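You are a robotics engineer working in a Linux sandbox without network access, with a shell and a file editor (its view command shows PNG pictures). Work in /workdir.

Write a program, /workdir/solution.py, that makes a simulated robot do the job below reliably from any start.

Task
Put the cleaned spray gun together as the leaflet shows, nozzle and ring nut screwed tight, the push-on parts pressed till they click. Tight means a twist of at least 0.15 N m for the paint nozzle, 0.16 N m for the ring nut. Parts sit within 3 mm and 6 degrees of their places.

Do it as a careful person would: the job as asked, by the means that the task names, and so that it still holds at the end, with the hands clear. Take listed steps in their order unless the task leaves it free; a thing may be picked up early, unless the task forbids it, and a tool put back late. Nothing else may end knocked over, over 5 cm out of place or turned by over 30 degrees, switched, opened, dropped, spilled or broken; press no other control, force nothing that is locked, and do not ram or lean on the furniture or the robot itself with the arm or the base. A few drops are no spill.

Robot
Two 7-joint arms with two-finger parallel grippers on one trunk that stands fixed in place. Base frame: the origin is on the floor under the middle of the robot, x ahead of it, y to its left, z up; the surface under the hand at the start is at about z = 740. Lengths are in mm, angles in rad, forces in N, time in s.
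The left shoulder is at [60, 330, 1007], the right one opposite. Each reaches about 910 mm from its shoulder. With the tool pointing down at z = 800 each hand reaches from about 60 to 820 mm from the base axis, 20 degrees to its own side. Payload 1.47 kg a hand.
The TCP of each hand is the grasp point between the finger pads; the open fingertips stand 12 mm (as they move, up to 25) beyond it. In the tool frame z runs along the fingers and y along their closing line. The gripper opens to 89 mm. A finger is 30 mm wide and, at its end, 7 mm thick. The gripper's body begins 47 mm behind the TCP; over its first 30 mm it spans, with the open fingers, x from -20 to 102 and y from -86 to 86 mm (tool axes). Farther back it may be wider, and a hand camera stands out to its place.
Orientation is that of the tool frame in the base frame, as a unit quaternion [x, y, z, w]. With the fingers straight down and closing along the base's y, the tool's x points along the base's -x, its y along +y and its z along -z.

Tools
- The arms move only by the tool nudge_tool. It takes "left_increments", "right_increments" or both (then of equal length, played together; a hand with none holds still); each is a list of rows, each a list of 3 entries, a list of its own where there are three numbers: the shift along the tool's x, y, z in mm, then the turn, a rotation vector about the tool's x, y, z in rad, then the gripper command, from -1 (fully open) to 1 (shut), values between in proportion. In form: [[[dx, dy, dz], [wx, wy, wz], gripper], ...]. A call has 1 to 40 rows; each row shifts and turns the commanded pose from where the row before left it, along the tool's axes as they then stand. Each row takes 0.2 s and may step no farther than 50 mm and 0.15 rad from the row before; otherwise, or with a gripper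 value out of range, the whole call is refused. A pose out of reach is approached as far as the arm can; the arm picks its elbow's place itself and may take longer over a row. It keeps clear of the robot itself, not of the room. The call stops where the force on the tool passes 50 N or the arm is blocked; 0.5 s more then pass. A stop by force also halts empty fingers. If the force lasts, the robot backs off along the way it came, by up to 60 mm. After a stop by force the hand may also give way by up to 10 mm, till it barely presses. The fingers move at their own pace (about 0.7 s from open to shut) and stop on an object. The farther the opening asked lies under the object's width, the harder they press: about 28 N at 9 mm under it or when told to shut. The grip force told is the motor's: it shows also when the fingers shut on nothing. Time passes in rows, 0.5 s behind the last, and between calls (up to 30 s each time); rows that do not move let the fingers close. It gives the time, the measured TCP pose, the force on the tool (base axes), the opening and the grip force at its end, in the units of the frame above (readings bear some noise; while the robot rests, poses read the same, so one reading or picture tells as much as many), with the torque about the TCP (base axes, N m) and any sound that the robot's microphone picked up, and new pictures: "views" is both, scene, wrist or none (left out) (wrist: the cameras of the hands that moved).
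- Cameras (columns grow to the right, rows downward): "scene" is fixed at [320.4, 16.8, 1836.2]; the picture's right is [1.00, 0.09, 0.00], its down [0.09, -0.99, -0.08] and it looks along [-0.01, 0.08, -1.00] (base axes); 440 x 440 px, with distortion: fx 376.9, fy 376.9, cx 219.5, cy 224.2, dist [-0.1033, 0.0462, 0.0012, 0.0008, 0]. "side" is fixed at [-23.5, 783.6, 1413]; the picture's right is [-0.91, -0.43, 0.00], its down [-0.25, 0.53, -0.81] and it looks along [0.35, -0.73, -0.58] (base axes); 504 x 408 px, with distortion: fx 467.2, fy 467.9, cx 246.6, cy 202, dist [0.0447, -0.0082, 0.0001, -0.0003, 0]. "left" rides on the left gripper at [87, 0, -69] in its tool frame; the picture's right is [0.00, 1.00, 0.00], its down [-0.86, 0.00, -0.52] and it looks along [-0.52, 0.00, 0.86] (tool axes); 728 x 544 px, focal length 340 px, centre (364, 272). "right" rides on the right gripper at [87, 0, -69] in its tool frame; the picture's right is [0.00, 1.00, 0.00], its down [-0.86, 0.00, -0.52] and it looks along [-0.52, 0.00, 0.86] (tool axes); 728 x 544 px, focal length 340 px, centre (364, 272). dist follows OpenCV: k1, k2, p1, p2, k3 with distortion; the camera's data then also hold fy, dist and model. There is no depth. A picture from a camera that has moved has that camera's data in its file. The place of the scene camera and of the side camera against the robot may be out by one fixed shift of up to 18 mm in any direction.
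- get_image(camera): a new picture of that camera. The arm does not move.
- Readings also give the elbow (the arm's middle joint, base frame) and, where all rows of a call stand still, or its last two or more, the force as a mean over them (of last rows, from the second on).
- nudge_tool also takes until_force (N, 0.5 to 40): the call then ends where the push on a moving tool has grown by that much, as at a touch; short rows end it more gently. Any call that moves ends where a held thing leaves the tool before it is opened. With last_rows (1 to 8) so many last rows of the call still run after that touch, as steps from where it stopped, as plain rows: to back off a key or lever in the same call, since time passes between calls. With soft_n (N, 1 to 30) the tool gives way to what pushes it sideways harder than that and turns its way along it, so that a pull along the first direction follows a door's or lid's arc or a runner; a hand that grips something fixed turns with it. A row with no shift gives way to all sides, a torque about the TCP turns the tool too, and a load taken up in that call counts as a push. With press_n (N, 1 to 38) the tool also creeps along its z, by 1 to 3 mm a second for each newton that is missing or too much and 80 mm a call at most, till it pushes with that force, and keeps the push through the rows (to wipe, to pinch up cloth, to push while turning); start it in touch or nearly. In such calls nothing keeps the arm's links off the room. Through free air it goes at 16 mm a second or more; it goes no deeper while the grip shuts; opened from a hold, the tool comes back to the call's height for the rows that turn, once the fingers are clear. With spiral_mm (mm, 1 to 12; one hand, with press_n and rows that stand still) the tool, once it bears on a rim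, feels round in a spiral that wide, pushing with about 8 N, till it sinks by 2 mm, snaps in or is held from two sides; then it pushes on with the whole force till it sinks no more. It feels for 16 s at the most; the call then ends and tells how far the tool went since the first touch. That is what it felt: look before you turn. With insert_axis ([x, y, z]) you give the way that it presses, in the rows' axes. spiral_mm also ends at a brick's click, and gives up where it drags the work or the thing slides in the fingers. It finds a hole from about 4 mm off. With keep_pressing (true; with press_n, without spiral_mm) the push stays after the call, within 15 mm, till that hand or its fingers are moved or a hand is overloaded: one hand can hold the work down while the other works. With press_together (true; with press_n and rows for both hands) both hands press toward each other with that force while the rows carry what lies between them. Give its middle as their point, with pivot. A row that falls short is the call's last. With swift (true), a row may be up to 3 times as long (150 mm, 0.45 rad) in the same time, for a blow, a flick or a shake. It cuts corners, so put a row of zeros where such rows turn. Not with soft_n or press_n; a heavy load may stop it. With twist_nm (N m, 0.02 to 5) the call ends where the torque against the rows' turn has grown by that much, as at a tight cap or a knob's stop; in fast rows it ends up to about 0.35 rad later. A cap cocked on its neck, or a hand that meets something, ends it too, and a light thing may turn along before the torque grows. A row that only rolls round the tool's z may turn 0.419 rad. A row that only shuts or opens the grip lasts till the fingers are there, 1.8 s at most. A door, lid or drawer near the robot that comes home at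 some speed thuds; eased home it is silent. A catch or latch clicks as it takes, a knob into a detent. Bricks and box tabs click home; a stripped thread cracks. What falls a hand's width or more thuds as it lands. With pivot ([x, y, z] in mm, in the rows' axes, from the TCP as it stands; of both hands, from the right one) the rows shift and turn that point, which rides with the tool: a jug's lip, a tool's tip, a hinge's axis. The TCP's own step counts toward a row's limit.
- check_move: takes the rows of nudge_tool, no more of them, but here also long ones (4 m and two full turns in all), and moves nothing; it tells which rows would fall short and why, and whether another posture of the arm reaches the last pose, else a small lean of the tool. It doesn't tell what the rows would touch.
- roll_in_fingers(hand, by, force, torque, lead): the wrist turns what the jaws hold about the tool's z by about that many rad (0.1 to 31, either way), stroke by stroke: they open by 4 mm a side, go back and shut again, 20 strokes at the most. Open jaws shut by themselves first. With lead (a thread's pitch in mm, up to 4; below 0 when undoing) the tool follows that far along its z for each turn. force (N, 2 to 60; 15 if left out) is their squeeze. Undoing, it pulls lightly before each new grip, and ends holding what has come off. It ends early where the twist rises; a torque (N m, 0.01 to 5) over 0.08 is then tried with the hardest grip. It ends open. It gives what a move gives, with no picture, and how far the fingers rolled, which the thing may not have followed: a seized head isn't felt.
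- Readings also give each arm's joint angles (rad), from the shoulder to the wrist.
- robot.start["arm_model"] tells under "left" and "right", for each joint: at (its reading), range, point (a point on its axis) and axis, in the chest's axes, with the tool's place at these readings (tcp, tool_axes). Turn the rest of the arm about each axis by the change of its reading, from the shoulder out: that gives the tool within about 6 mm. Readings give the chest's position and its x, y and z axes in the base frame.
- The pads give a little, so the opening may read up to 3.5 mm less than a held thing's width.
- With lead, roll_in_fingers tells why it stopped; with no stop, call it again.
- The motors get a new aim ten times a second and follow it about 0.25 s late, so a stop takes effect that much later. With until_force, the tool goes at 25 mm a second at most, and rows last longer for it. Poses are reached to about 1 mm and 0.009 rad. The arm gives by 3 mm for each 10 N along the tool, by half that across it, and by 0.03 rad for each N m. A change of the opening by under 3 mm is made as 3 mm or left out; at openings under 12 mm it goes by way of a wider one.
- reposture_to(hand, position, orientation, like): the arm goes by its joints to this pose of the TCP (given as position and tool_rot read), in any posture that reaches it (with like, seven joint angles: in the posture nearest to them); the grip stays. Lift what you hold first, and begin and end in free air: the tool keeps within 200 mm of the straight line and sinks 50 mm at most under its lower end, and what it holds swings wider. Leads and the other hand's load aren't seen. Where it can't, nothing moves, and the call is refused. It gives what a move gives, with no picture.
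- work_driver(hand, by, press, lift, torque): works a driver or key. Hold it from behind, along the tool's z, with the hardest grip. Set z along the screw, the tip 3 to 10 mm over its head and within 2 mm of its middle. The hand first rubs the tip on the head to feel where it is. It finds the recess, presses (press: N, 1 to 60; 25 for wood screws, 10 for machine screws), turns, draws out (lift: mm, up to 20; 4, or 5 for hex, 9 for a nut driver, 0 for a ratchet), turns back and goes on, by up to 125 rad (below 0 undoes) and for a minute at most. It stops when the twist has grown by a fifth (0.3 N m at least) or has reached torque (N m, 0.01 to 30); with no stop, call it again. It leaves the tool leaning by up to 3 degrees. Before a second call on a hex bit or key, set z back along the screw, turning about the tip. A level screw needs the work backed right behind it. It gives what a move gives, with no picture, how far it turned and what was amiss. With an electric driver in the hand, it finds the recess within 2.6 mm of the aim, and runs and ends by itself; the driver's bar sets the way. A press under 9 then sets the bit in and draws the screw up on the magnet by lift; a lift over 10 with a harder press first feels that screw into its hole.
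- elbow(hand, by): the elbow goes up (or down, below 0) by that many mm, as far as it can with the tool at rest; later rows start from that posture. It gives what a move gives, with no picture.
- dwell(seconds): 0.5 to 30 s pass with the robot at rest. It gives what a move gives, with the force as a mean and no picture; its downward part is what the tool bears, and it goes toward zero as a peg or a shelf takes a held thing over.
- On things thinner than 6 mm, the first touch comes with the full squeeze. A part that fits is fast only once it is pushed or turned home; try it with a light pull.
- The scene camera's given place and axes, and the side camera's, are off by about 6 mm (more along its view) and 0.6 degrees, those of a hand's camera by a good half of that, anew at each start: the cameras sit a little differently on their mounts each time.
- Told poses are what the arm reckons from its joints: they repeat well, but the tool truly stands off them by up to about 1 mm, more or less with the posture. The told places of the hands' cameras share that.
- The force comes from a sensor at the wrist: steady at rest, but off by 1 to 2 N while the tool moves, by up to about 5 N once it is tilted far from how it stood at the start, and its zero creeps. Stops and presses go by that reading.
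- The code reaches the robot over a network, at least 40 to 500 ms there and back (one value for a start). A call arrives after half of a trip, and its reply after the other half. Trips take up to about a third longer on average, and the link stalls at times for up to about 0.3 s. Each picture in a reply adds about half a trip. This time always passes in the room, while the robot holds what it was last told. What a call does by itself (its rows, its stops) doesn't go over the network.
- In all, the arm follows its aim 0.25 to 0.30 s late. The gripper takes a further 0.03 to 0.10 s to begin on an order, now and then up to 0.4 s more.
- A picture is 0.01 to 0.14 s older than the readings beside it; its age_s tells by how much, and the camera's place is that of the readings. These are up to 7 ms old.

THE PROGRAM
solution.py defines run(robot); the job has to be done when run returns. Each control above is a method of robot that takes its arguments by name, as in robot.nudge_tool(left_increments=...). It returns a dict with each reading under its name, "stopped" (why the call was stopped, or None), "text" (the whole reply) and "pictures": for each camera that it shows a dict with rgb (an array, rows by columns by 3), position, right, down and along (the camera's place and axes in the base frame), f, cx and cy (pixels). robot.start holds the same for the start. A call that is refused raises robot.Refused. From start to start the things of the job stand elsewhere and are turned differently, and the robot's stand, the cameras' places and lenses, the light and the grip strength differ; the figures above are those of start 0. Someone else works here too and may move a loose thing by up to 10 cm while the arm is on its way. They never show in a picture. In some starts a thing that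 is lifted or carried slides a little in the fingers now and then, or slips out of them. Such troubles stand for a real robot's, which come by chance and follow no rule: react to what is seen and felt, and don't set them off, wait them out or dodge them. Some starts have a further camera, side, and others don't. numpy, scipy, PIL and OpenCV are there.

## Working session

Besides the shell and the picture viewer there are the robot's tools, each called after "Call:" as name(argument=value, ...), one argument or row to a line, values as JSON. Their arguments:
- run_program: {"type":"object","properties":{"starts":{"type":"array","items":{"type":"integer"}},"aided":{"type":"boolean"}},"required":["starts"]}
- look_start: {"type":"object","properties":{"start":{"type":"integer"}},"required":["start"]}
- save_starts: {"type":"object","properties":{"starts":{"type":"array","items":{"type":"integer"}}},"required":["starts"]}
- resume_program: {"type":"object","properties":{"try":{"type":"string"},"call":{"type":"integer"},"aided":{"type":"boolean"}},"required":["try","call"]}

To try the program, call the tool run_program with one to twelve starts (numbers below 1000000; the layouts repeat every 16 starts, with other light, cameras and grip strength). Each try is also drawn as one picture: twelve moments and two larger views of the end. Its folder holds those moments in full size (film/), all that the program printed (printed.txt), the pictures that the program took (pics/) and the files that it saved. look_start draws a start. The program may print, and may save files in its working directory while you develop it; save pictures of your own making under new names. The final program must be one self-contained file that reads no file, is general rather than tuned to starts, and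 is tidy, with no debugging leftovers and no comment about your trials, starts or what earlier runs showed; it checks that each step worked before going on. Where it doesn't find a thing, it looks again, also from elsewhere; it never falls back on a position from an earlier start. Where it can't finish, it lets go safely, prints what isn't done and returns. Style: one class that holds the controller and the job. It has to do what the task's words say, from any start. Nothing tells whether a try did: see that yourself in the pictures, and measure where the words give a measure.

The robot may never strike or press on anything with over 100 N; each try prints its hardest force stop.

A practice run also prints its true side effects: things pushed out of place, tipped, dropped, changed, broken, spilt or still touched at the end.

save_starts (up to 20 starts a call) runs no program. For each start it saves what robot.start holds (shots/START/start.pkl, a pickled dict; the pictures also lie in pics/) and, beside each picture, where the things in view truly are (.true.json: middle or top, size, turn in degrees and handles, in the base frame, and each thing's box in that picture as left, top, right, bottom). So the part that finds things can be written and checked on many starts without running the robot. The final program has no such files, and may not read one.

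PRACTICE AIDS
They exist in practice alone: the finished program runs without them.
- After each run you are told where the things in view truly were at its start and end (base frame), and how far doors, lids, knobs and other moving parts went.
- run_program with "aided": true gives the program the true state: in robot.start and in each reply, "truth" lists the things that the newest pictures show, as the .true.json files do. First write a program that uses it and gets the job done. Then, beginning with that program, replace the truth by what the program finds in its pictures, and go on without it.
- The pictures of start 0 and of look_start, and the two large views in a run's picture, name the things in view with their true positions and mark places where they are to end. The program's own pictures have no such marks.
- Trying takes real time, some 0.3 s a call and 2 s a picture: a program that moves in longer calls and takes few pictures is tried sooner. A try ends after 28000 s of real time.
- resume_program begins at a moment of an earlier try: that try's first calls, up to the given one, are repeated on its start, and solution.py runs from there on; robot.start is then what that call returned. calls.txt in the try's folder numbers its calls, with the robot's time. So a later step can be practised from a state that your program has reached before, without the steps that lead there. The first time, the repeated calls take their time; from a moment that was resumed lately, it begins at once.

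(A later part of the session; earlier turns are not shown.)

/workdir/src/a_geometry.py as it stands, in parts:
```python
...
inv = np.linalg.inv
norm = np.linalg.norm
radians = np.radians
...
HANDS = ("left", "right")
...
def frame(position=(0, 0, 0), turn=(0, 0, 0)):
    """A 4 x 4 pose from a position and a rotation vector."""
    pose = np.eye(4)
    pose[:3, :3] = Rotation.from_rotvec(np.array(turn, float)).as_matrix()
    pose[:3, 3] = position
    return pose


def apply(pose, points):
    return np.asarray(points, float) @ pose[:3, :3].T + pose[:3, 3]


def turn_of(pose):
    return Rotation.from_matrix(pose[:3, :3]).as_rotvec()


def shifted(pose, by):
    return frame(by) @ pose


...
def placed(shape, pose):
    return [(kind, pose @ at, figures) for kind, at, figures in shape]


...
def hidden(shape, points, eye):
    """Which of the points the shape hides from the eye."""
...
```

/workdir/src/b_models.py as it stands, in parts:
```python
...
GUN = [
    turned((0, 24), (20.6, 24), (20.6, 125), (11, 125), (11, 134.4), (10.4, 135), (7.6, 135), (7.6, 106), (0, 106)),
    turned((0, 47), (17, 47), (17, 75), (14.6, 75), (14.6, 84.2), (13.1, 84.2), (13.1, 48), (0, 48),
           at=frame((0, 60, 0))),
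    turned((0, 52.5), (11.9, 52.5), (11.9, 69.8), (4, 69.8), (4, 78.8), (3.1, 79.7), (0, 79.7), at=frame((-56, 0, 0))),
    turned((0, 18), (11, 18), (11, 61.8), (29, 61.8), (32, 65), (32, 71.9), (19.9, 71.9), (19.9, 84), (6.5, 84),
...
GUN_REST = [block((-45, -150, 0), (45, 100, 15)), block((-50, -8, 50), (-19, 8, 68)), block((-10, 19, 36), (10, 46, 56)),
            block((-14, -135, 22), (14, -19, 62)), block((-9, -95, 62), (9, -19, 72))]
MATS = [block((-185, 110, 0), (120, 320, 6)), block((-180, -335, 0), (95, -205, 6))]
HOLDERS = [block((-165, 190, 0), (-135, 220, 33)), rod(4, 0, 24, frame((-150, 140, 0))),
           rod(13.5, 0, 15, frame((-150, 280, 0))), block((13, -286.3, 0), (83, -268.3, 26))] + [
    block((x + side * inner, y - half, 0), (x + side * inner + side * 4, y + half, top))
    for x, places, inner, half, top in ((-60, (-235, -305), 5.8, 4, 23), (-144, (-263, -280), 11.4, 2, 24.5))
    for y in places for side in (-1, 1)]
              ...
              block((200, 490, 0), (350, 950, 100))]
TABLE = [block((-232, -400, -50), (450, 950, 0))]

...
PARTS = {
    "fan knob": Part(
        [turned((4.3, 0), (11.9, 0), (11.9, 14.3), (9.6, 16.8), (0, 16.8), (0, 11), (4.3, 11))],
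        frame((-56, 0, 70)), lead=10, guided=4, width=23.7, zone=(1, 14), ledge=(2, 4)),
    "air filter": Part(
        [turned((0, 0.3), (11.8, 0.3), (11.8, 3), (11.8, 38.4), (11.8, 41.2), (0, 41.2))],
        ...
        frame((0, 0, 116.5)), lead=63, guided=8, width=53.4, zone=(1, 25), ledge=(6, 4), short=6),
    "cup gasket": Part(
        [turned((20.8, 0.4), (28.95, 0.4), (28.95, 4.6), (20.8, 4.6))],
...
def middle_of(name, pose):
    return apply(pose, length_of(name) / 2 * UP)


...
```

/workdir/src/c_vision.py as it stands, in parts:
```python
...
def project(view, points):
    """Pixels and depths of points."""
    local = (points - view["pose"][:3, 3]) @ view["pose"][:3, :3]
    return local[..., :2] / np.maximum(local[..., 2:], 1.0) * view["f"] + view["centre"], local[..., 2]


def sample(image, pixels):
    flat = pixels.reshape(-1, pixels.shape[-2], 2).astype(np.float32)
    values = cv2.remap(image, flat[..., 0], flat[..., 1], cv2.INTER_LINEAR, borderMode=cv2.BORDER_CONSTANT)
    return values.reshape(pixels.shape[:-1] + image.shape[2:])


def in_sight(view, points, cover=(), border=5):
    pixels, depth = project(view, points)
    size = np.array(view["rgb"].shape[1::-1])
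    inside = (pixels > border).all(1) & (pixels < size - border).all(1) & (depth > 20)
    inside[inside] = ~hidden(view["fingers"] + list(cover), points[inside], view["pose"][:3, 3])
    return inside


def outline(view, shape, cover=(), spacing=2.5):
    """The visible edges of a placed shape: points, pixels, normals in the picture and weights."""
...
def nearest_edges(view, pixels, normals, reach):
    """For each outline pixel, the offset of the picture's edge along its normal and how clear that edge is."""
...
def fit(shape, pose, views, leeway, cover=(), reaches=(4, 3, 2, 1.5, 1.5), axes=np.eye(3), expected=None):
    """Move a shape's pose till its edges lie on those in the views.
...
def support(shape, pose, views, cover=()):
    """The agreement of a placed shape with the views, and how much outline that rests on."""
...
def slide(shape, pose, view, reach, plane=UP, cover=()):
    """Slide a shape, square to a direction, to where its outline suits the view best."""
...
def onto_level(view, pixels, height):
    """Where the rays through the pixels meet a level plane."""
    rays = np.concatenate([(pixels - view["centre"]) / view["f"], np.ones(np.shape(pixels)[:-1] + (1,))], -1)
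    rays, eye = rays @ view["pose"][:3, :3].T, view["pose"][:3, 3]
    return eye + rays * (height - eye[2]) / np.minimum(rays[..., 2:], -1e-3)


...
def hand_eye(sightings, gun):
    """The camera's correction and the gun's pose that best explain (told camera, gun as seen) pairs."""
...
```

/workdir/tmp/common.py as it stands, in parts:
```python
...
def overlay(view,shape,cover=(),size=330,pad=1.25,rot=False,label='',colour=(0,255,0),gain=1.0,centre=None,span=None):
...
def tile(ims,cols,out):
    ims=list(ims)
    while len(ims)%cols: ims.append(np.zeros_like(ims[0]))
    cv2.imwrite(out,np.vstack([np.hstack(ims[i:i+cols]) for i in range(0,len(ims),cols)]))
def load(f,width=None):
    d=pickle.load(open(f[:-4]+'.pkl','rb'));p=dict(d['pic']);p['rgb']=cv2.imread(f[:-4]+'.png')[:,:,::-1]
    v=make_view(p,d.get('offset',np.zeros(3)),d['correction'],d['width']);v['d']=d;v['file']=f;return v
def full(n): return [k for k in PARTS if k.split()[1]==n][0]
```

```bash
cd /workdir; for d in runs/02[12]_*; do echo $d; cat $d/log.txt | cut -c1-150; done 2>&1 | head -90
```

```text
runs/021_start16
[421.59  60.44 743.44] [ 0.  0. -0.] 0.6669644018279671 12.109580993652344
left [ 0.69 -1.35  3.42] [ 0.03  1.92 -4.2 ] [423.65  59.39 741.54] [0.   0.   2.19] 28.16846776008606
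right [ 2.59 -2.66  7.21] [-1.04 -0.97  3.02] [425.15  59.37 740.58] [0.   0.   0.03] 55.91826248168945
62.11043930053711 90.0
runs/021_start17
[527.68  11.32 738.5 ] [ 0.01 -0.01  0.  ] 0.6385603454340631 12.690660953521729
left [ 0.06 -0.72 -0.16] [-8.39  0.74 13.27] [524.31   8.91 741.29] [  0.     0.   -12.06] 31.468546628952026
right [-0.04  0.82 -1.44] [ 1.65  0.94 -6.56] [524.8   10.64 740.81] [0.   0.   4.16] 60.292258739471436
67.21960854530334 102.8
runs/021_start18
[428.73 163.02 745.32] [-0.  0. -0.] 0.5955303410970865 11.766416072845459
left [1.46 4.18 5.64] [-0.98  3.04 -1.08] [424.27 161.03 739.97] [ 0.   0.  -1.9] 29.907872200012207
right [ 1.41  0.1  -5.01] [-6.69 -7.17  6.15] [425.14 159.73 740.24] [0.   0.   0.86] 58.71334195137024
65.26153087615967 96.3
runs/021_start19
[469.71 -37.66 741.85] [0. 0. 0.] 0.6321221246698172 12.259706974029541
left [ 1.53 -2.09  3.25] [4.45 2.77 0.86] [473.6  -39.7  740.92] [ 0.    0.   -0.39] 31.062058210372925
right [-0.13 -0.16 -7.01] [-4.43  0.36 -6.19] [475.22 -39.58 739.25] [0.   0.   5.12] 60.67834258079529
67.98516583442688 113.2
runs/021_start20
[522.91 109.71 743.17] [ 0. -0. -0.] 0.662734429441317 10.903736591339111
left [-0.79 -1.33  4.3 ] [-0.94 -0.61  1.81] [523.95 110.94 740.8 ] [ 0.    0.   -4.14] 31.017017602920532
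right [0.76 2.93 3.24] [ 0.32 -1.64  0.88] [525.11 109.99 741.63] [ 0.    0.   -0.42] 64.10651659965515
move right False [527.64  96.03 993.57] [ -1.2  -0.7 -16. ] [ 0.  -0.3 -0.6]   [0.881, 1.112, 0.065, 0.309, -0.436, 1.97, 2.124]
72.04816198348999 103.4
runs/021_start21
[427.02 -39.07 736.96] [ 0.   -0.   -0.01] 0.5982716700466265 7.688962936401367
left [ 2.04  2.4  -1.67] [-0.71  2.98 -3.72] [425.7  -41.59 741.03] [ 0.    0.   -2.94] 28.238459825515747
right [-4.44  1.14 -3.33] [ 3.12 -5.3  -3.56] [424.68 -39.76 741.03] [0.   0.   0.08] 58.42190861701965
66.56880521774292 99.7
runs/021_start22
[473.62 -36.27 745.6 ] [ 0. -0. -0.] 0.6194251826100505 10.70012903213501
left [ 3.69 -3.53  7.72] [-4.02  0.86 -1.58] [476.15 -39.58 740.52] [ 0.    0.   -0.23] 29.705320835113525
right [0.83 1.52 6.74] [-5.52  5.67 -4.12] [474.94 -40.08 740.84] [0.   0.   2.12] 61.43027973175049
69.12916660308838 108.7
runs/021_start23
[473.28 107.51 736.79] [0. 0. 0.] 0.6444041319431757 9.910137176513672
left [ 0.14 -1.2  -2.05] [ 0.79 -0.61  5.59] [475.02 108.   740.31] [ 0.    0.   -0.58] 28.447834730148315
right [ 2.26 -0.92 -5.06] [ 3.99  1.37 -4.64] [475.33 110.17 740.43] [0.   0.   4.81] 58.58196783065796
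66.41474294662476 97.1
runs/022_start24
[476.59 -39.92 736.83] [ 0.01 -0.    0.  ] 0.6330629495177682 9.46498441696167
left [-1.47  1.09 -0.61] [-2.56  5.81  2.54] [474.08 -39.71 740.57] [ 0.    0.   -0.16] 29.04926896095276
right [-0.    2.11 -3.4 ] [-1.21  1.15 -1.73] [475.82 -39.43 740.83] [0.   0.   2.73] 62.11339282989502
72.31261682510376 103.3
runs/022_start25
[472.72  55.4  740.25] [-0. -0.  0.] 0.6210724837012636 8.48310136795044
left [-3.57 -1.36  0.42] [-1.83 -3.2   3.2 ] [473.52  60.67 740.68] [ 0.    0.   -0.08] 26.90070366859436
right [-0.74 -3.    0.14] [-0.62  2.83 -3.59] [475.26  59.6  740.33] [0.   0.   0.86] 59.83281660079956
70.31956171989441 97.3
runs/022_start26
[422.75 113.34 738.76] [0.   0.   0.01] 0.6439518055518276 11.418410778045654
left [ 3.74 -0.75 -0.84] [0.55 2.05 7.65] [424.03 109.4  740.83] [0.   0.   0.39] 29.034352779388428
right [-0.19  2.24 -1.9 ] [ -2.09   1.83 -11.84] [424.75 110.73 739.96] [0.   0.   7.66] 61.66464376449585
69.78281211853027 90.7
runs/022_start27
[476.46 112.08 736.1 ] [ 0.  0. -0.] 0.6694578230155449 10.29002857208252
left [ 1.18  2.03 -2.28] [-1.27 -0.69 -0.37] [474.01 111.45 740.  ] [ 0.    0.   -0.85] 28.170735359191895
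right [-0.14 -0.22 -2.88] [ 0.33  1.74 -6.02] [475.94 109.51 739.66] [0.   0.   4.98] 61.128502368927
68.56796073913574 93.2
runs/022_start28
[527.52  13.28 731.99] [ 0.01 -0.   -0.  ] 0.6465552968136199 8.285945892333984
left [-0.09 -0.14 -7.12] [-3.81  6.38  1.15] [526.02  10.35 740.87] [ 0.   0.  -2.7] 25.56041955947876
right [ 1.21 -0.85  7.07] [ 5.05  2.14 -1.33] [524.92  10.14 738.75] [0.   0.   2.84] 56.08244299888611
64.19145894050598 92.9
runs/022_start29
[523.82  11.63 736.49] [ 0.01 -0.    0.  ] 0.6530797072207395 9.94857144355774
left [-2.23 -1.83 -1.9 ] [-2.75  6.52  0.75] [523.95  10.93 740.39] [0.   0.   0.58] 28.307363748550415
right [ 3.19 -0.22 -1.01] [-0.77 -2.58  4.56] [525.69  10.17 740.23] [0.   0.   5.02] 60.86972165107727
71.63611960411072 106.0
runs/022_start30
[476.31  58.59 740.13] [-0.  0. -0.] 0.6679238774079685 11.815729141235352
left [2.57 0.66 0.67] [-1.53 -2.21 -0.38] [475.2   57.98 740.82] [0.   0.   0.75] 30.89439868927002
right [-0.86 -2.14  0.58] [-4.8   4.81  0.15] [474.72  60.54 739.9 ] [0.   0.   3.79] 63.724111557006836
70.91933369636536 91.7
runs/022_start31
[526.76 110.55 736.83] [ 0.   -0.   -0.01] 0.6303431826206924 11.517038822174072
left [-0.15 -2.55 -2.48] [ -4.9    1.51 -10.69] [527.1  110.96 740.52] [0.  0.  0.8] 31.027009963989258
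right [ 3.09  1.92 -1.26] [ 3.67 10.01 -4.37] [525.26 110.06 741.04] [0.   0.   1.42] 67.09832620620728
move right False [531.36  95.37 992.37] [ -1.1  -0.5 -21. ] [-0.2 -0.1 -0.4]   [0.857, 1.066, 0.119, 0.412, -0.468, 1.922, 2.159]
74.79417085647583 103.7
```

```bash
cd /workdir && cat > tmp/t12.py <<'E'
exec(open('/workdir/tmp/common.py').read())
for d in sorted(glob.glob('runs/02[12]_start*'))[:8]:
    fs=sorted(glob.glob(d+'/my/*.png'))
    for hand in HANDS:
        vs=[v for v in map(load,fs) if v['d']['hand']==hand and 'top' not in v['file']]
        gun=vs[-1]['d']['gun'];S=[];tags=[]
        for v in vs:
            if 'survey' in v['file']:
                if norm(v['pose'][:2,3]-gun[:2,3])>175: continue
                v['told']=shifted(v['told'],-v['d']['offset'])
                g=gun
            else: g=v['d']['gun']
            pose=slide(GUN,g,v,24,cover=placed(GUN_REST,g))[0]
            pose=fit(GUN,pose,[v],(10,10,10,.03,.03,.03),placed(GUN_REST,pose),(6,4,3,2,1.5,1.5))
            sc=support(GUN,pose,[v],placed(GUN_REST,pose))[0]
            if sc>0.35: S.append((v['told'],inv(v['pose'])@pose));tags.append(('s' if 'survey' in v['file'] else 'c')+'%.2f'%sc)
        c,g=hand_eye([s for s,t in zip(S,tags) if t[0]=='c'],gun)
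        c2,g2=hand_eye(S,gun)
        res=[norm((inv(g2@frame((0,0,110)))@t@c2@s@frame((0,0,110)))[:3,3]) for t,s in S]
        print(d[-2:],hand,'yaw %.1f -> %.1f'%(turn_of(g)[2]*1e3,turn_of(g2)[2]*1e3),' '.join(tags),np.array(res).round(1))
E
python3 tmp/t12.py
```

```text
16 left yaw 2.2 -> 4.2 c0.61 c0.60 c0.66 c0.69 c0.64 c0.55 c0.57 s0.54 s0.70 [0.7 0.6 0.3 0.3 0.9 0.1 0.8 0.4 0.7]
16 right yaw 0.0 -> -1.1 c0.61 c0.67 c0.58 c0.60 c0.59 c0.66 c0.66 s0.63 s0.69 [0.7 0.4 0.7 0.8 0.2 0.5 0.4 0.4 0.8]
17 left yaw -12.1 -> -2.7 c0.56 c0.57 c0.60 c0.65 c0.57 c0.52 c0.57 s0.52 s0.67 [0.8 0.5 0.8 0.7 0.9 0.8 0.6 2.2 2.6]
17 right yaw 4.2 -> 2.1 c0.58 c0.66 c0.56 c0.60 c0.62 c0.63 c0.62 s0.56 s0.66 [0.3 0.4 0.3 0.2 0.2 0.2 0.3 0.6 0.5]
18 left yaw -1.9 -> -0.4 c0.56 c0.60 c0.64 c0.67 c0.66 c0.52 c0.58 s0.51 s0.68 [0.3 0.2 0.3 0.4 0.8 0.1 0.4 0.6 0.3]
18 right yaw 0.9 -> 0.9 c0.58 c0.59 c0.53 c0.52 c0.51 c0.59 c0.56 s0.57 s0.65 [0.3 0.2 0.1 0.2 0.6 0.3 0.3 0.4 0.6]
19 left yaw -0.4 -> 1.0 c0.60 c0.56 c0.66 c0.66 c0.60 c0.53 c0.52 s0.51 s0.68 [0.6 0.4 0.3 0.3 1.  0.2 0.3 1.  0.3]
19 right yaw 5.1 -> 2.6 c0.53 c0.62 c0.49 c0.52 c0.57 c0.58 c0.59 s0.54 s0.63 [0.7 0.5 0.4 0.3 0.3 0.2 0.4 0.7 1. ]
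20 left yaw -4.1 -> -0.4 c0.61 c0.64 c0.68 c0.70 c0.65 c0.54 c0.60 s0.54 s0.70 [0.6 0.4 0.1 0.4 0.5 0.2 0.5 0.5 0.5]
20 right yaw -0.4 -> 0.9 c0.58 c0.60 c0.56 c0.57 c0.59 c0.63 c0.62 s0.59 s0.64 [0.9 1.6 0.9 0.6 0.2 0.4 0.4 0.4 0.8]
21 left yaw -2.9 -> -2.1 c0.57 c0.50 c0.58 c0.62 c0.55 c0.50 c0.51 s0.45 s0.67 [0.5 0.2 0.2 0.3 1.  0.1 0.4 1.4 0.3]
21 right yaw 0.1 -> -1.1 c0.61 c0.68 c0.58 c0.58 c0.62 c0.66 c0.65 s0.61 s0.71 [0.7 0.3 0.4 0.2 0.2 0.4 0.7 0.  0.6]
22 left yaw -0.2 -> 1.2 c0.59 c0.53 c0.61 c0.65 c0.58 c0.52 c0.52 s0.50 s0.68 [0.3 0.4 0.4 0.4 0.7 0.1 0.3 1.2 0.5]
22 right yaw 2.1 -> 0.9 c0.59 c0.68 c0.56 c0.61 c0.62 c0.59 c0.64 s0.61 s0.66 [0.1 0.5 0.5 0.2 0.1 0.6 0.6 0.4 0.9]
23 left yaw -0.6 -> 0.2 c0.54 c0.58 c0.63 c0.65 c0.62 c0.51 c0.54 s0.48 s0.66 [0.4 0.3 0.3 0.3 0.4 0.1 0.3 0.6 0.5]
23 right yaw 4.8 -> 1.7 c0.58 c0.58 c0.53 c0.55 c0.55 c0.61 c0.61 s0.59 s0.65 [0.2 0.8 0.6 0.3 0.2 0.6 0.4 0.4 1. ]
```

```bash
cd /workdir && sed -i 's/\[:8\]:/[1:2]:/' tmp/t12.py && cat >> tmp/t12.py <<'E'
        for t,s in S:
            m=frame((0,0,110));a=inv(t@c2)@g2@m;b=s@m;print(a[:3,3].round(0),(b[:3,3]-a[:3,3]),turn_of(inv(a)@b)*1e3)
        print(c2[:3,3],turn_of(c2)*1e3,vs[0]['f'])
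E
python3 tmp/t12.py
```

```text
17 left yaw -12.1 -> -2.7 c0.56 c0.57 c0.60 c0.65 c0.57 c0.52 c0.57 s0.52 s0.67 [0.8 0.5 0.8 0.7 0.9 0.8 0.6 2.2 2.6]
[  4.  -5. 174.] [-0.82  0.1  -0.09] [ 4.6  -4.59  1.35]
[  1.  48. 197.] [-0.03 -0.46 -0.16] [ 4.91 -7.68  4.2 ]
[ -3.  -2. 176.] [-0.49 -0.25  0.52] [ 8.66 -3.3   0.22]
[ -3.  46. 196.] [ 0.19 -0.68  0.02] [ 9.01 -6.28  1.47]
[  5.  41. 195.] [ 0.07 -0.77 -0.5 ] [ 4.23 -1.12 -2.97]
[ -1.  -8. 173.] [-0.43  0.51 -0.37] [ 4.13 -7.28 -1.43]
[ -0.  39. 195.] [ 0.45  0.26 -0.35] [ 5.28 -8.48 -1.96]
[ 99. 117. 211.] [0.62 0.94 1.84] [ 1.42 -3.42  1.71]
[102. -52. 210.] [0.27 0.51 2.5 ] [ 7.04  0.57 -1.95]
[-0.93 -1.01  0.89] [-7.13  3.98  4.2 ] 340.5
17 right yaw 4.2 -> 2.1 c0.58 c0.66 c0.56 c0.60 c0.62 c0.63 c0.62 s0.56 s0.66 [0.3 0.4 0.3 0.2 0.2 0.2 0.3 0.6 0.5]
[ -1.  -7. 176.] [-0.14 -0.12  0.29] [ 2.35 -1.65  2.78]
[  1.  42. 199.] [-0.16 -0.02  0.34] [ 2.05 -0.23  0.4 ]
[  2.  -7. 179.] [ 0.07 -0.08  0.25] [ 1.72 -0.06 -3.08]
[  1.  43. 199.] [0.11 0.13 0.08] [ 2.    2.1  -3.01]
[ -1.  44. 200.] [-0.19  0.04  0.1 ] [ 2.76 -0.45  2.84]
[ -1.  -5. 179.] [ 0.15  0.05 -0.18] [5.5  0.24 1.48]
[ -1.  45. 201.] [-0.08 -0.01 -0.25] [4.74 0.31 2.23]
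[-84. 115. 210.] [ 0.21 -0.53 -0.28] [ 0.34 -0.5  -2.91]
[-79. -54. 211.] [ 0.04  0.35 -0.41] [ 1.48 -4.   -1.53]
[ 0.04  0.77 -1.48] [ 1.15  0.45 -5.49] 340.5
```

```bash
cd /workdir && python3 - <<'E'
import pickle,glob
for d in sorted(glob.glob('runs/02[12]_start*')):
    for f in (sorted(glob.glob(d+'/my/*.pkl'))[i] for i in (0,-1)):
        p=pickle.load(open(f,'rb'))['pic'];print(d[-2:],{k:v for k,v in p.items() if k not in('rgb','position','right','down','along','age_s')},end=' | ')
    print()
E
```

```text
16 {'f': 340.5, 'cx': 364.0, 'cy': 272.0} | 16 {'f': 340.5, 'cx': 364.0, 'cy': 272.0} | 
17 {'f': 340.5, 'cx': 364.0, 'cy': 272.0} | 17 {'f': 340.5, 'cx': 364.0, 'cy': 272.0} | 
18 {'f': 340.5, 'cx': 364.0, 'cy': 272.0} | 18 {'f': 340.5, 'cx': 364.0, 'cy': 272.0} | 
19 {'f': 340.5, 'cx': 364.0, 'cy': 272.0} | 19 {'f': 340.5, 'cx': 364.0, 'cy': 272.0} | 
20 {'f': 340.5, 'cx': 364.0, 'cy': 272.0} | 20 {'f': 340.5, 'cx': 364.0, 'cy': 272.0} | 
21 {'f': 340.5, 'cx': 364.0, 'cy': 272.0} | 21 {'f': 340.5, 'cx': 364.0, 'cy': 272.0} | 
22 {'f': 340.5, 'cx': 364.0, 'cy': 272.0} | 22 {'f': 340.5, 'cx': 364.0, 'cy': 272.0} | 
23 {'f': 340.5, 'cx': 364.0, 'cy': 272.0} | 23 {'f': 340.5, 'cx': 364.0, 'cy': 272.0} | 
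24 {'f': 340.5, 'cx': 364.0, 'cy': 272.0} | 24 {'f': 340.5, 'cx': 364.0, 'cy': 272.0} | 
25 {'f': 340.5, 'cx': 364.0, 'cy': 272.0} | 25 {'f': 340.5, 'cx': 364.0, 'cy': 272.0} | 
26 {'f': 340.5, 'cx': 364.0, 'cy': 272.0} | 26 {'f': 340.5, 'cx': 364.0, 'cy': 272.0} | 
27 {'f': 340.5, 'cx': 364.0, 'cy': 272.0} | 27 {'f': 340.5, 'cx': 364.0, 'cy': 272.0} | 
28 {'f': 340.5, 'cx': 364.0, 'cy': 272.0} | 28 {'f': 340.5, 'cx': 364.0, 'cy': 272.0} | 
29 {'f': 340.5, 'cx': 364.0, 'cy': 272.0} | 29 {'f': 340.5, 'cx': 364.0, 'cy': 272.0} | 
30 {'f': 340.5, 'cx': 364.0, 'cy': 272.0} | 30 {'f': 340.5, 'cx': 364.0, 'cy': 272.0} | 
31 {'f': 340.5, 'cx': 364.0, 'cy': 272.0} | 31 {'f': 340.5, 'cx': 364.0, 'cy': 272.0} | 
```

```bash
cd /workdir && cat > tmp/t13.py <<'E'
exec(open('/workdir/tmp/common.py').read())
def bundle(vs,gun,corr,free):
    x=np.zeros(12)
    for reach in (4,3,2,1.5):
        data=[]
        for v in vs:
            v['pose']=v['told']@corr
            pts,px,n,w=outline(v,placed(GUN+MATS+GUN_REST[:1],gun),placed(GUN_REST[1:]+HOLDERS,gun),4)
            if len(pts)<10: continue
            q=(px-v['centre'])/v['f'];px=v['centre']+q*v['f']*(1+x[10]+x[11]*(q*q).sum(1))[:,None]
            off,cl=nearest_edges(v,px,n,reach)
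            data.append((v,apply(inv(gun),pts),px+off[:,None]*n,n,np.sqrt(w*cl)))
        def res(y):
            g=gun@frame(y[6:9],(0,0,y[9]));c=corr@frame(y[:3],y[3:6]);out=[]
            for v,p,t,n,w in data:
                l=apply(inv(v['told']@c)@g,p);q=l[:,:2]/l[:,2:]
                out.append(((v['centre']+q*v['f']*(1+free*(y[10]+y[11]*(q*q).sum(1)))[:,None]-t)*n).sum(1)*w)
            return np.concatenate(out+[y[10:]*1e-3])
        y0=np.r_[np.zeros(10),x[10:]]
        r=least_squares(res,y0,loss='soft_l1',f_scale=0.4,x_scale=[1]*3+[.005]*3+[1]*3+[.005]*3,max_nfev=8);x=r.x
        gun=gun@frame(x[6:9],(0,0,x[9]));corr=corr@frame(x[:3],x[3:6])
    return gun,corr,x[10:],np.sqrt(np.mean(r.fun**2))
for d in sorted(glob.glob('runs/02[12]_start*'))[:7]:
    fs=sorted(glob.glob(d+'/my/*.png'))
    for hand in HANDS:
        vs=[v for v in map(load,fs) if v['d']['hand']==hand and 'top' not in v['file']]
        for v in vs: v['told']=shifted(v['told'],-v['d']['offset'])
        gun=shifted(vs[-1]['d']['gun'],-vs[-1]['d']['offset']);corr=vs[-1]['d']['correction']
        for free in (0,1):
            g,c,k,rms=bundle(vs,gun,corr,free);print(d[-2:],hand,free,g[:3,3],'yaw %.1f'%(turn_of(g)[2]*1e3),c[:3,3],turn_of(c)*1e3,k*100,'%.3f'%rms)
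E
python3 tmp/t13.py
```

```text
16 left 0 [423.74  59.07 740.87] yaw 0.4 [ 1.22 -1.91  3.79] [-1.41 -0.4  -3.4 ] [0. 0.] 0.536
16 left 1 [423.74  59.02 740.53] yaw 0.4 [ 1.26 -2.17  2.7 ] [-2.19 -0.58 -3.36] [ 0.59 -0.09] 0.526
16 right 0 [425.09  59.33 740.99] yaw -1.7 [ 2.73 -2.45  6.68] [-1.14 -1.63  4.79] [0. 0.] 0.518
16 right 1 [425.09  59.33 740.96] yaw -1.7 [ 2.72 -2.49  6.54] [-1.28 -1.55  4.79] [ 0.13 -0.1 ] 0.520
17 left 0 [524.53   9.21 739.98] yaw -11.8 [ 0.36 -1.19  0.74] [-8.4  -0.7  10.65] [0. 0.] 0.533
17 left 1 [524.53   9.23 740.12] yaw -11.4 [ 0.38 -1.13  0.99] [-8.37 -0.8  10.38] [-0.22  0.2 ] 0.534
17 right 0 [524.77  10.6  740.55] yaw 1.0 [ 0.28  0.71 -1.4 ] [ 1.28 -0.47 -4.42] [0. 0.] 0.461
17 right 1 [524.78  10.6  740.57] yaw 0.8 [ 0.28  0.67 -1.6 ] [ 1.05 -0.5  -4.28] [ 0.18 -0.19] 0.458
18 left 0 [424.3  160.81 739.67] yaw -0.5 [1.86 4.29 5.83] [-0.08  1.08 -2.67] [0. 0.] 0.530
18 left 1 [424.29 160.78 739.4 ] yaw -0.5 [1.87 4.18 5.09] [-0.3   1.03 -2.57] [0.36 0.03] 0.526
18 right 0 [425.21 159.63 740.58] yaw -0.2 [ 1.54  0.13 -5.45] [-7.37 -7.58  7.26] [0. 0.] 0.473
18 right 1 [425.21 159.63 740.63] yaw -0.4 [ 1.62  0.12 -5.31] [-7.48 -7.89  7.34] [-0.01 -0.13] 0.485
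19 left 0 [473.7  -39.71 740.37] yaw 0.1 [ 1.75 -2.38  3.52] [ 3.93  1.81 -0.42] [0. 0.] 0.477
19 left 1 [473.7  -39.71 740.4 ] yaw 0.0 [ 1.74 -2.35  3.6 ] [ 4.02  1.84 -0.42] [-0.07  0.04] 0.478
19 right 0 [475.19 -39.4  739.17] yaw 1.5 [ 0.2  -0.06 -6.99] [-4.07 -1.19 -3.32] [0. 0.] 0.447
19 right 1 [475.19 -39.41 739.3 ] yaw 1.5 [ 0.23  0.07 -6.33] [-3.71 -1.35 -3.28] [-0.32  0.07] 0.441
20 left 0 [523.85 110.9  740.17] yaw -0.2 [-0.87 -1.6   4.56] [-1.43 -0.82 -2.03] [0. 0.] 0.452
20 left 1 [523.85 110.89 740.16] yaw -0.2 [-0.92 -1.58  4.74] [-1.33 -0.55 -2.07] [-0.17  0.18] 0.444
20 right 0 [524.98 110.08 741.13] yaw 0.5 [0.52 2.81 3.42] [ 0.13 -0.57  0.46] [0. 0.] 0.511
20 right 1 [524.97 110.08 741.32] yaw 0.4 [0.54 2.91 3.84] [ 0.39 -0.69  0.51] [-0.23  0.  ] 0.512
21 left 0 [425.72 -41.55 740.67] yaw -0.5 [ 2.19  2.23 -1.56] [-1.05  2.36 -6.65] [0. 0.] 0.460
21 left 1 [425.72 -41.57 740.56] yaw -0.5 [ 2.19  2.16 -1.95] [-1.23  2.4  -6.62] [0.17 0.02] 0.457
21 right 0 [424.7  -39.75 740.71] yaw -1.1 [-4.28  0.87 -3.26] [ 2.11 -6.19 -2.62] [0. 0.] 0.456
21 right 1 [424.7  -39.73 740.79] yaw -1.2 [-4.25  0.86 -3.21] [ 2.03 -6.3  -2.51] [ 0.04 -0.14] 0.454
22 left 0 [476.16 -39.45 739.89] yaw 0.5 [ 3.8  -3.63  8.05] [-3.62  0.34 -3.28] [0. 0.] 0.499
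22 left 1 [476.16 -39.44 739.92] yaw 0.5 [ 3.8  -3.62  8.16] [-3.57  0.36 -3.27] [-0.06  0.  ] 0.499
22 right 0 [474.89 -40.01 740.14] yaw -0.8 [0.82 1.42 7.39] [-5.2   5.92 -1.77] [0. 0.] 0.473
22 right 1 [474.89 -40.03 740.25] yaw -0.9 [0.85 1.56 8.09] [-4.76  5.76 -1.69] [-0.32  0.01] 0.473
```

```bash
cd /workdir && python3 - <<'E'
s=open('tmp/t13.py').read().split('for d in sorted')[0]
exec(s)
fs=sorted(glob.glob('runs/021_start17/my/*.png'))
vs=[v for v in map(load,fs) if v['d']['hand']=='left' and 'top' not in v['file']]
gun=frame((524.5,9.2,740));corr=frame((-0.93,-1.01,0.89),(-7.13e-3,3.98e-3,0e-3))
for i in range(3):
    gun,corr,k,rms=bundle(vs,gun,corr,0);print(gun[:3,3],turn_of(gun)*1e3,corr[:3,3],turn_of(corr)*1e3,rms,support(GUN+MATS,gun,vs))
ims=[overlay(v,placed(GUN+MATS+GUN_REST[:1],gun),size=700,centre=np.array([364,272]),span=272) for v in vs[-3:-1]]
tile(ims,2,'tmp/a.png')
E
```

```text
[524.34   9.18 738.26] [ 0.    0.   -1.89] [-0.25 -2.13  1.69] [-9.74  1.5   2.91] 0.5572914488722405 (np.float64(0.48124529080055356), np.float64(10466.575511752722))
[524.32   9.15 738.06] [ 0.    0.   -2.19] [-0.31 -2.16  1.79] [-9.69  1.78  3.45] 0.551317959366502 (np.float64(0.48157791455104343), np.float64(10468.954989058433))
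[524.31   9.13 737.96] [ 0.    0.   -2.55] [-0.44 -2.08  1.75] [-9.23  2.33  3.91] 0.5511421884370583 (np.float64(0.48193501590411), np.float64(10478.563034452938))
```

View /workdir/tmp/a.png

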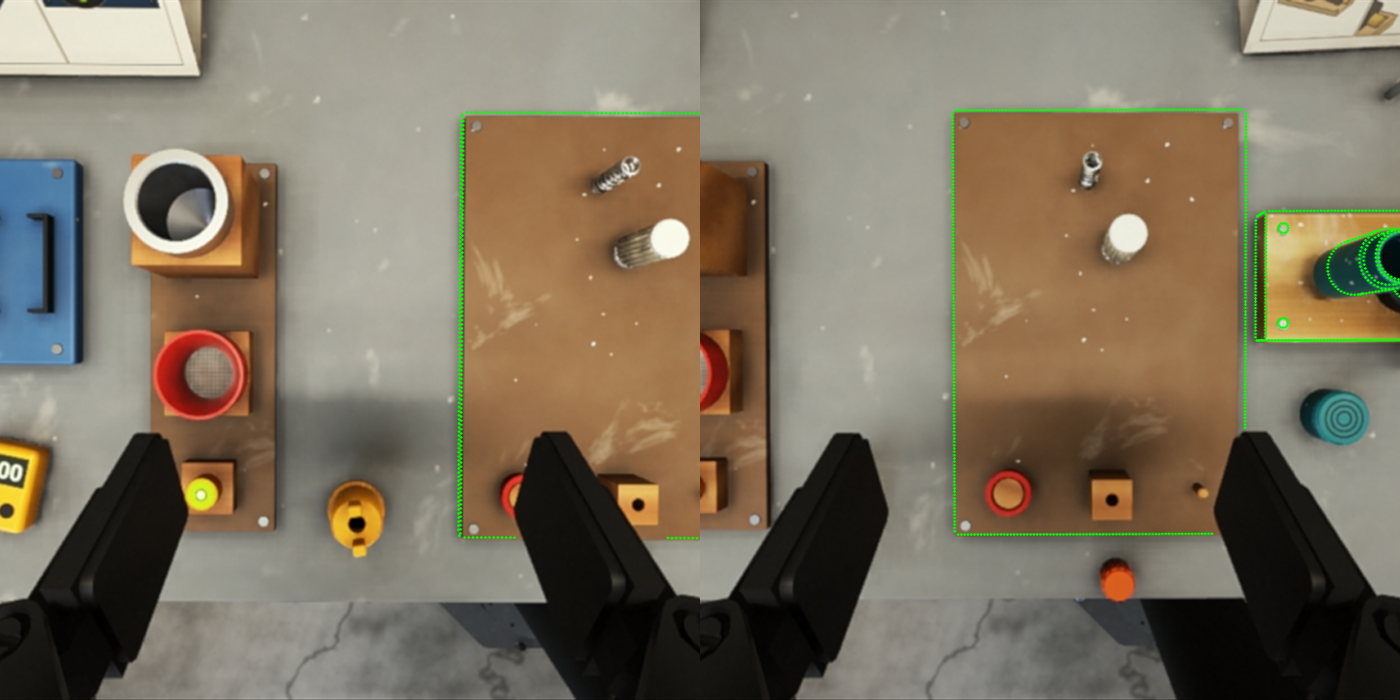

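```bash
cd /workdir && cat > tmp/t14.py <<'E'
exec(open('/workdir/tmp/common.py').read())
# orthophotos at mat-top height, median over starts
xs=np.arange(-240,140,0.5);ys=np.arange(-345,345,0.5)
G=np.stack(np.meshgrid(xs,ys,indexing='ij'),-1);G=np.concatenate([G,np.full(G.shape[:2]+(1,),6.0)],-1)
stack=[]
for d in sorted(glob.glob('runs/02[12]_start*'))[2::2]:
    vs=[load(f) for f in sorted(glob.glob(d+'/my/*survey.png'))]
    best=np.full(G.shape[:2],1e9);im=np.zeros(G.shape,np.float32)
    for v in vs:
        P=apply(frame(v['d']['gun'][:3,3]),G);px=project(v,P)[0];ok=in_sight(v,P.reshape(-1,3)).reshape(G.shape[:2])
        dist=norm(P[...,:2]-v['pose'][:2,3],axis=-1);u=ok&(dist<best);best[u]=dist[u];im[u]=sample(v['rgb'],px)[u]
    stack.append(im)
im=np.median(stack,0);cv2.imwrite('tmp/a.png',im[::-1,::-1,::-1].astype(np.uint8))
red=im[...,0]/(im[...,2]+5)
def prof(a,ax,lo,hi):
    g=abs(np.diff(a));pk=[i for i in range(1,len(g)-1) if g[i]>=g[i-1] and g[i]>g[i+1] and g[i]>0.04];print([(ax[i]+.25,round(g[i],2)) for i in pk])
prof(np.median(red[(xs>60)&(xs<90)],0),ys,0,0)
prof(np.median(red[(xs>-125)&(xs<-90)],0),ys,0,0)
prof(np.median(red[:,(ys>230)&(ys<260)],1),xs,0,0)
prof(np.median(red[:,(ys>-255)&(ys<-240)],1),xs,0,0)
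E
python3 tmp/t14.py | sed 's/np.float[0-9]*//g'
```

```text
[((-335.25), (0.24)), ((-332.75), (0.05)), ((-290.75), (0.14)), ((-289.25), (0.14)), ((-288.25), (0.07)), ((-285.75), (0.17)), ((-284.75), (0.17)), ((-281.75), (0.11)), ((-280.75), (0.05)), ((-279.75), (0.07)), ((-278.25), (0.04)), ((-277.25), (0.18)), ((-276.25), (0.18)), ((-274.75), (0.08)), ((-273.75), (0.1)), ((-270.75), (0.12)), ((-269.25), (0.15)), ((-268.25), (0.11)), ((-205.75), (0.16)), ((-204.75), (0.13)), ((-143.25), (0.07)), ((-133.75), (0.06)), ((7.75), (0.08)), ((80.75), (0.1)), ((114.75), (0.28)), ((115.75), (0.09)), ((117.25), (0.04)), ((173.25), (0.14)), ((176.25), (0.12)), ((271.75), (0.11)), ((318.25), (0.11)), ((319.75), (0.13)), ((321.25), (0.1)), ((323.25), (0.07))]
[((-335.75), (0.09)), ((-334.75), (0.09)), ((-333.75), (0.11)), ((-205.75), (0.15)), ((-204.75), (0.11)), ((-166.75), (0.05)), ((-165.25), (0.04)), ((114.25), (0.16)), ((115.75), (0.16)), ((116.75), (0.06)), ((170.75), (0.05)), ((174.75), (0.13)), ((176.25), (0.07)), ((318.75), (0.11)), ((320.25), (0.09)), ((325.25), (0.1))]
[((-229.25), (0.05)), ((-184.75), (0.14)), ((-183.75), (0.13)), ((33.75), (0.27)), ((37.25), (0.21)), ((75.25), (0.07)), ((119.25), (0.15)), ((120.25), (0.13))]
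[((-229.75), (0.07)), ((-228.75), (0.06)), ((-179.75), (0.19)), ((-69.75), (0.1)), ((-68.75), (0.2)), ((-57.25), (0.12)), ((-55.75), (0.26)), ((33.25), (0.13)), ((92.75), (0.05)), ((94.75), (0.21)), ((96.75), (0.04))]
```

View /workdir/tmp/a.png

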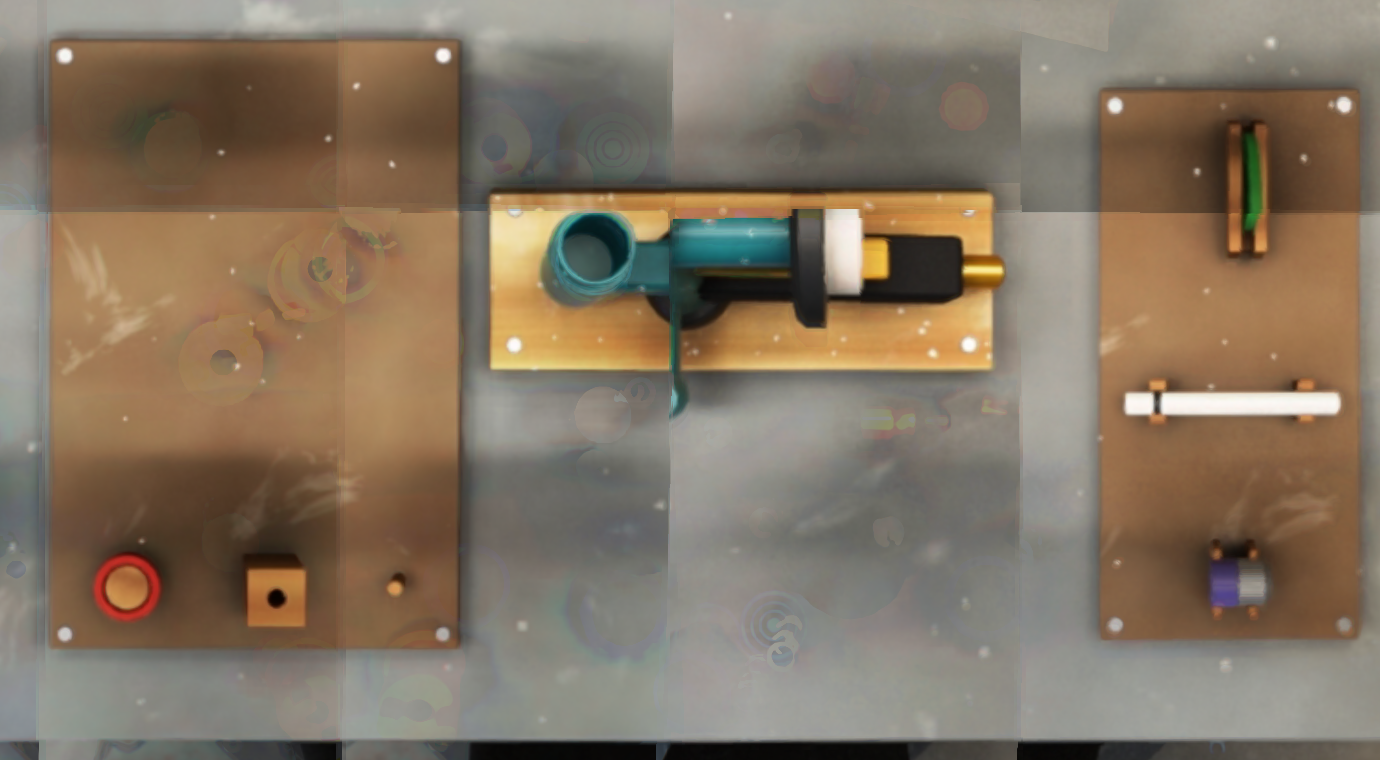

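```bash
cd /workdir && sed -i 's/MATS = \[block((-185, 110, 0)/MATS = [block((-185, 115, 0)/; s/block((-14, -135, 22), (14, -19, 62)), block((-9, -95, 62), (9, -19, 72))\]/block((-14, -135, 22), (14, -19, 62)), block((-9, -95, 62), (9, -19, 72)),\n            block((-7, -154, 35), (7, -135, 49))]/; s/TABLE = \[block((-232/TABLE = [block((-230/' src/b_models.py && cat >> tmp/common.py <<'E'
def truth_pose(t):
    n=t['name'];h=t['size'][2];c=np.array(t['centre'],float);yaw=radians(t['yaw'])
    P=frame(c,(0,0,yaw))@frame(turn=(radians(t['tilt']),0,0)) if t['tilt']>45 else frame(c,(0,0,yaw))
    if n in('tube strainer','cup gasket'): P=P@frame(turn=(np.pi,0,0))
    return P@frame((0,0,-h/2))
def survey(d):
    vs=[load(f) for f in sorted(glob.glob(d+'/my/*survey.png'))];T={}
    for v in vs: T.update({t['name']:t for t in v['d']['truth']})
    return vs,T,vs[0]['d']['gun']
STARTS=sorted(glob.glob('/workdir/runs/02[12]_start*'))
E
cat > tmp/t15.py <<'E'
exec(open('/workdir/tmp/common.py').read())
C={n:[] for n in list(PARTS)+['table','mat','plate']};greys=[]
for d in STARTS:
    vs,T,gun=survey(d)
    for v in vs:
        cover=placed(GUN+GUN_REST+HOLDERS+MATS,gun);eye=v['pose'][:3,3]
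        P=apply(gun,[(x,y,0) for x in range(-220,150,6) for y in range(-390,440,6)]);P=P[in_sight(v,P,cover)]
        col=sample(v['rgb'],project(v,P)[0]);grey=np.median(col,0);greys.append(grey)
        C['table'].append(col[::20]/grey)
        for k,(lo,hi,z) in dict(mat=((-180,120),(115,315),6.1),plate=((-42,-145),(42,95),15.1)).items():
            P=apply(gun,[(x,y,z) for x in range(lo[0],hi[0],9) for y in range(lo[1],hi[1],9)]);P=P[in_sight(v,P,cover)]
            if len(P): C[k].append(sample(v['rgb'],project(v,P)[0])/grey)
        for n in PARTS:
            if n not in T or 5<T[n]['tilt']<85: continue
            pose=shifted(truth_pose(T[n]),gun[:3,3]-np.round(gun[:3,3]/5)*5);m=middle_of(n,pose)
            if not in_sight(v,m[None],cover[:-2] if n!='cup gasket' else (),30)[0] or norm(m[:2]-eye[:2])>220: continue
            px=project(v,m)[0]+np.stack(np.meshgrid(*[np.arange(-60,60,2.)]*2),-1).reshape(-1,2)
            ok=np.ones(len(px),bool)
            for s in((1.5,0),(-1.5,0),(0,1.5),(0,-1.5)): ok&=hidden(placed(PARTS[n].shape,pose),onto_level(v,px+s,740),eye)
            ok&=in_sight(v,onto_level(v,px,m[2]+3),cover)
            if ok.any(): C[n].append(sample(v['rgb'],px[ok])/grey)
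pickle.dump(C,open('tmp/colours.pkl','wb'))
g=np.array(greys);print(np.percentile(g,[0,5,50,95,100],axis=0),np.percentile(g/g[:,1:2],[0,50,100],axis=0))
ims=[]
for n,c in C.items():
    c=np.vstack(c).astype(np.float32);h,s,v=cv2.cvtColor(c[None],cv2.COLOR_RGB2HSV)[0].T;h=(h+60)%360-60
    print('%-14s'%n,len(c),'h',np.percentile(h,[5,25,50,75,95]).round(0),'s',np.percentile(s,[5,25,50,75,95]),'v',np.percentile(v,[5,25,50,75,95]))
    a=np.histogram2d(s,h,(100,180),((0,1),(-60,300)))[0];b=np.histogram2d(s,v,(100,100),((0,1),(0,2.5)))[0]
    im=np.hstack([np.sqrt(a/a.max()),np.ones((100,2)),np.sqrt(b/b.max()),np.ones((100,3))])[::-1];im[0]=1
    im=cv2.resize((im*255).astype(np.uint8),None,fx=1.3,fy=1.6);cv2.putText(im,n,(110,15),0,0.45,255,1);ims.append(im)
tile(ims,4,'tmp/a.png')
E
python3 tmp/t15.py
```

```text
[[ 93.7  100.98 104.87]
 [123.19 124.29 119.86]
 [153.57 151.31 145.12]
 [175.75 181.39 183.58]
 [196.   198.64 193.68]] [[0.91 1.   0.89]
 [1.01 1.   0.96]
 [1.08 1.   1.04]]
fan knob       6643 h [12. 15. 20. 24. 27.] s [0.56 0.7  0.78 0.84 0.91] v [0.45 1.18 1.45 1.53 1.65]
air filter     13758 h [-20.  28.  36. 207. 271.] s [0.01 0.03 0.07 0.28 0.43] v [0.36 0.68 1.4  1.55 1.75]
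filter cover   19542 h [179. 185. 186. 187. 190.] s [0.32 0.43 0.53 0.6  0.7 ] v [0.25 0.66 0.85 1.01 1.21]
valve spring   3653 h [-29.  21.  30. 223. 268.] s [0.01 0.03 0.06 0.11 0.27] v [0.35 0.54 0.76 1.02 1.36]
valve stem     2797 h [-17.  28.  35.  93. 239.] s [0.01 0.02 0.04 0.08 0.2 ] v [0.42 0.79 1.16 1.44 1.62]
nozzle seal    1149 h [2. 3. 3. 4. 6.] s [0.75 0.78 0.8  0.81 0.86] v [0.82 1.03 1.14 1.2  1.27]
paint nozzle   15668 h [27. 33. 35. 40. 52.] s [0.34 0.76 0.87 0.92 0.96] v [0.35 0.59 0.81 1.19 1.58]
air baffle     7594 h [218. 220. 222. 225. 228.] s [0.48 0.61 0.69 0.76 0.85] v [0.24 0.47 1.   1.32 1.53]
air cap        16368 h [29. 32. 38. 46. 52.] s [0.56 0.72 0.8  0.9  0.96] v [0.59 1.01 1.33 1.49 1.66]
ring nut       23308 h [-32.  15.  27. 159. 270.] s [0.01 0.03 0.05 0.14 0.51] v [0.03 0.11 0.31 0.46 0.61]
cup gasket     13820 h [ 24.  75. 120. 123. 125.] s [0.58 0.62 0.65 0.7  0.79] v [0.25 0.4  0.51 0.95 1.24]
suction tube   13357 h [-39.  25. 202. 228. 281.] s [0.01 0.02 0.03 0.06 0.12] v [1.03 1.49 1.57 1.65 1.75]
tube strainer  4297 h [-24.  25. 252. 257. 272.] s [0.02 0.06 0.29 0.45 0.51] v [0.34 0.54 0.77 0.96 1.19]
table          18487 h [ 10.  43. 192. 216. 244.] s [0.   0.01 0.02 0.04 0.1 ] v [0.6  0.89 1.01 1.08 1.21]
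mat            63236 h [25. 26. 27. 28. 31.] s [0.36 0.43 0.45 0.48 0.51] v [0.54 0.82 0.97 1.04 1.16]
plate          12450 h [28. 31. 34. 37. 44.] s [0.27 0.45 0.54 0.59 0.64] v [0.28 1.02 1.26 1.38 1.51]
```

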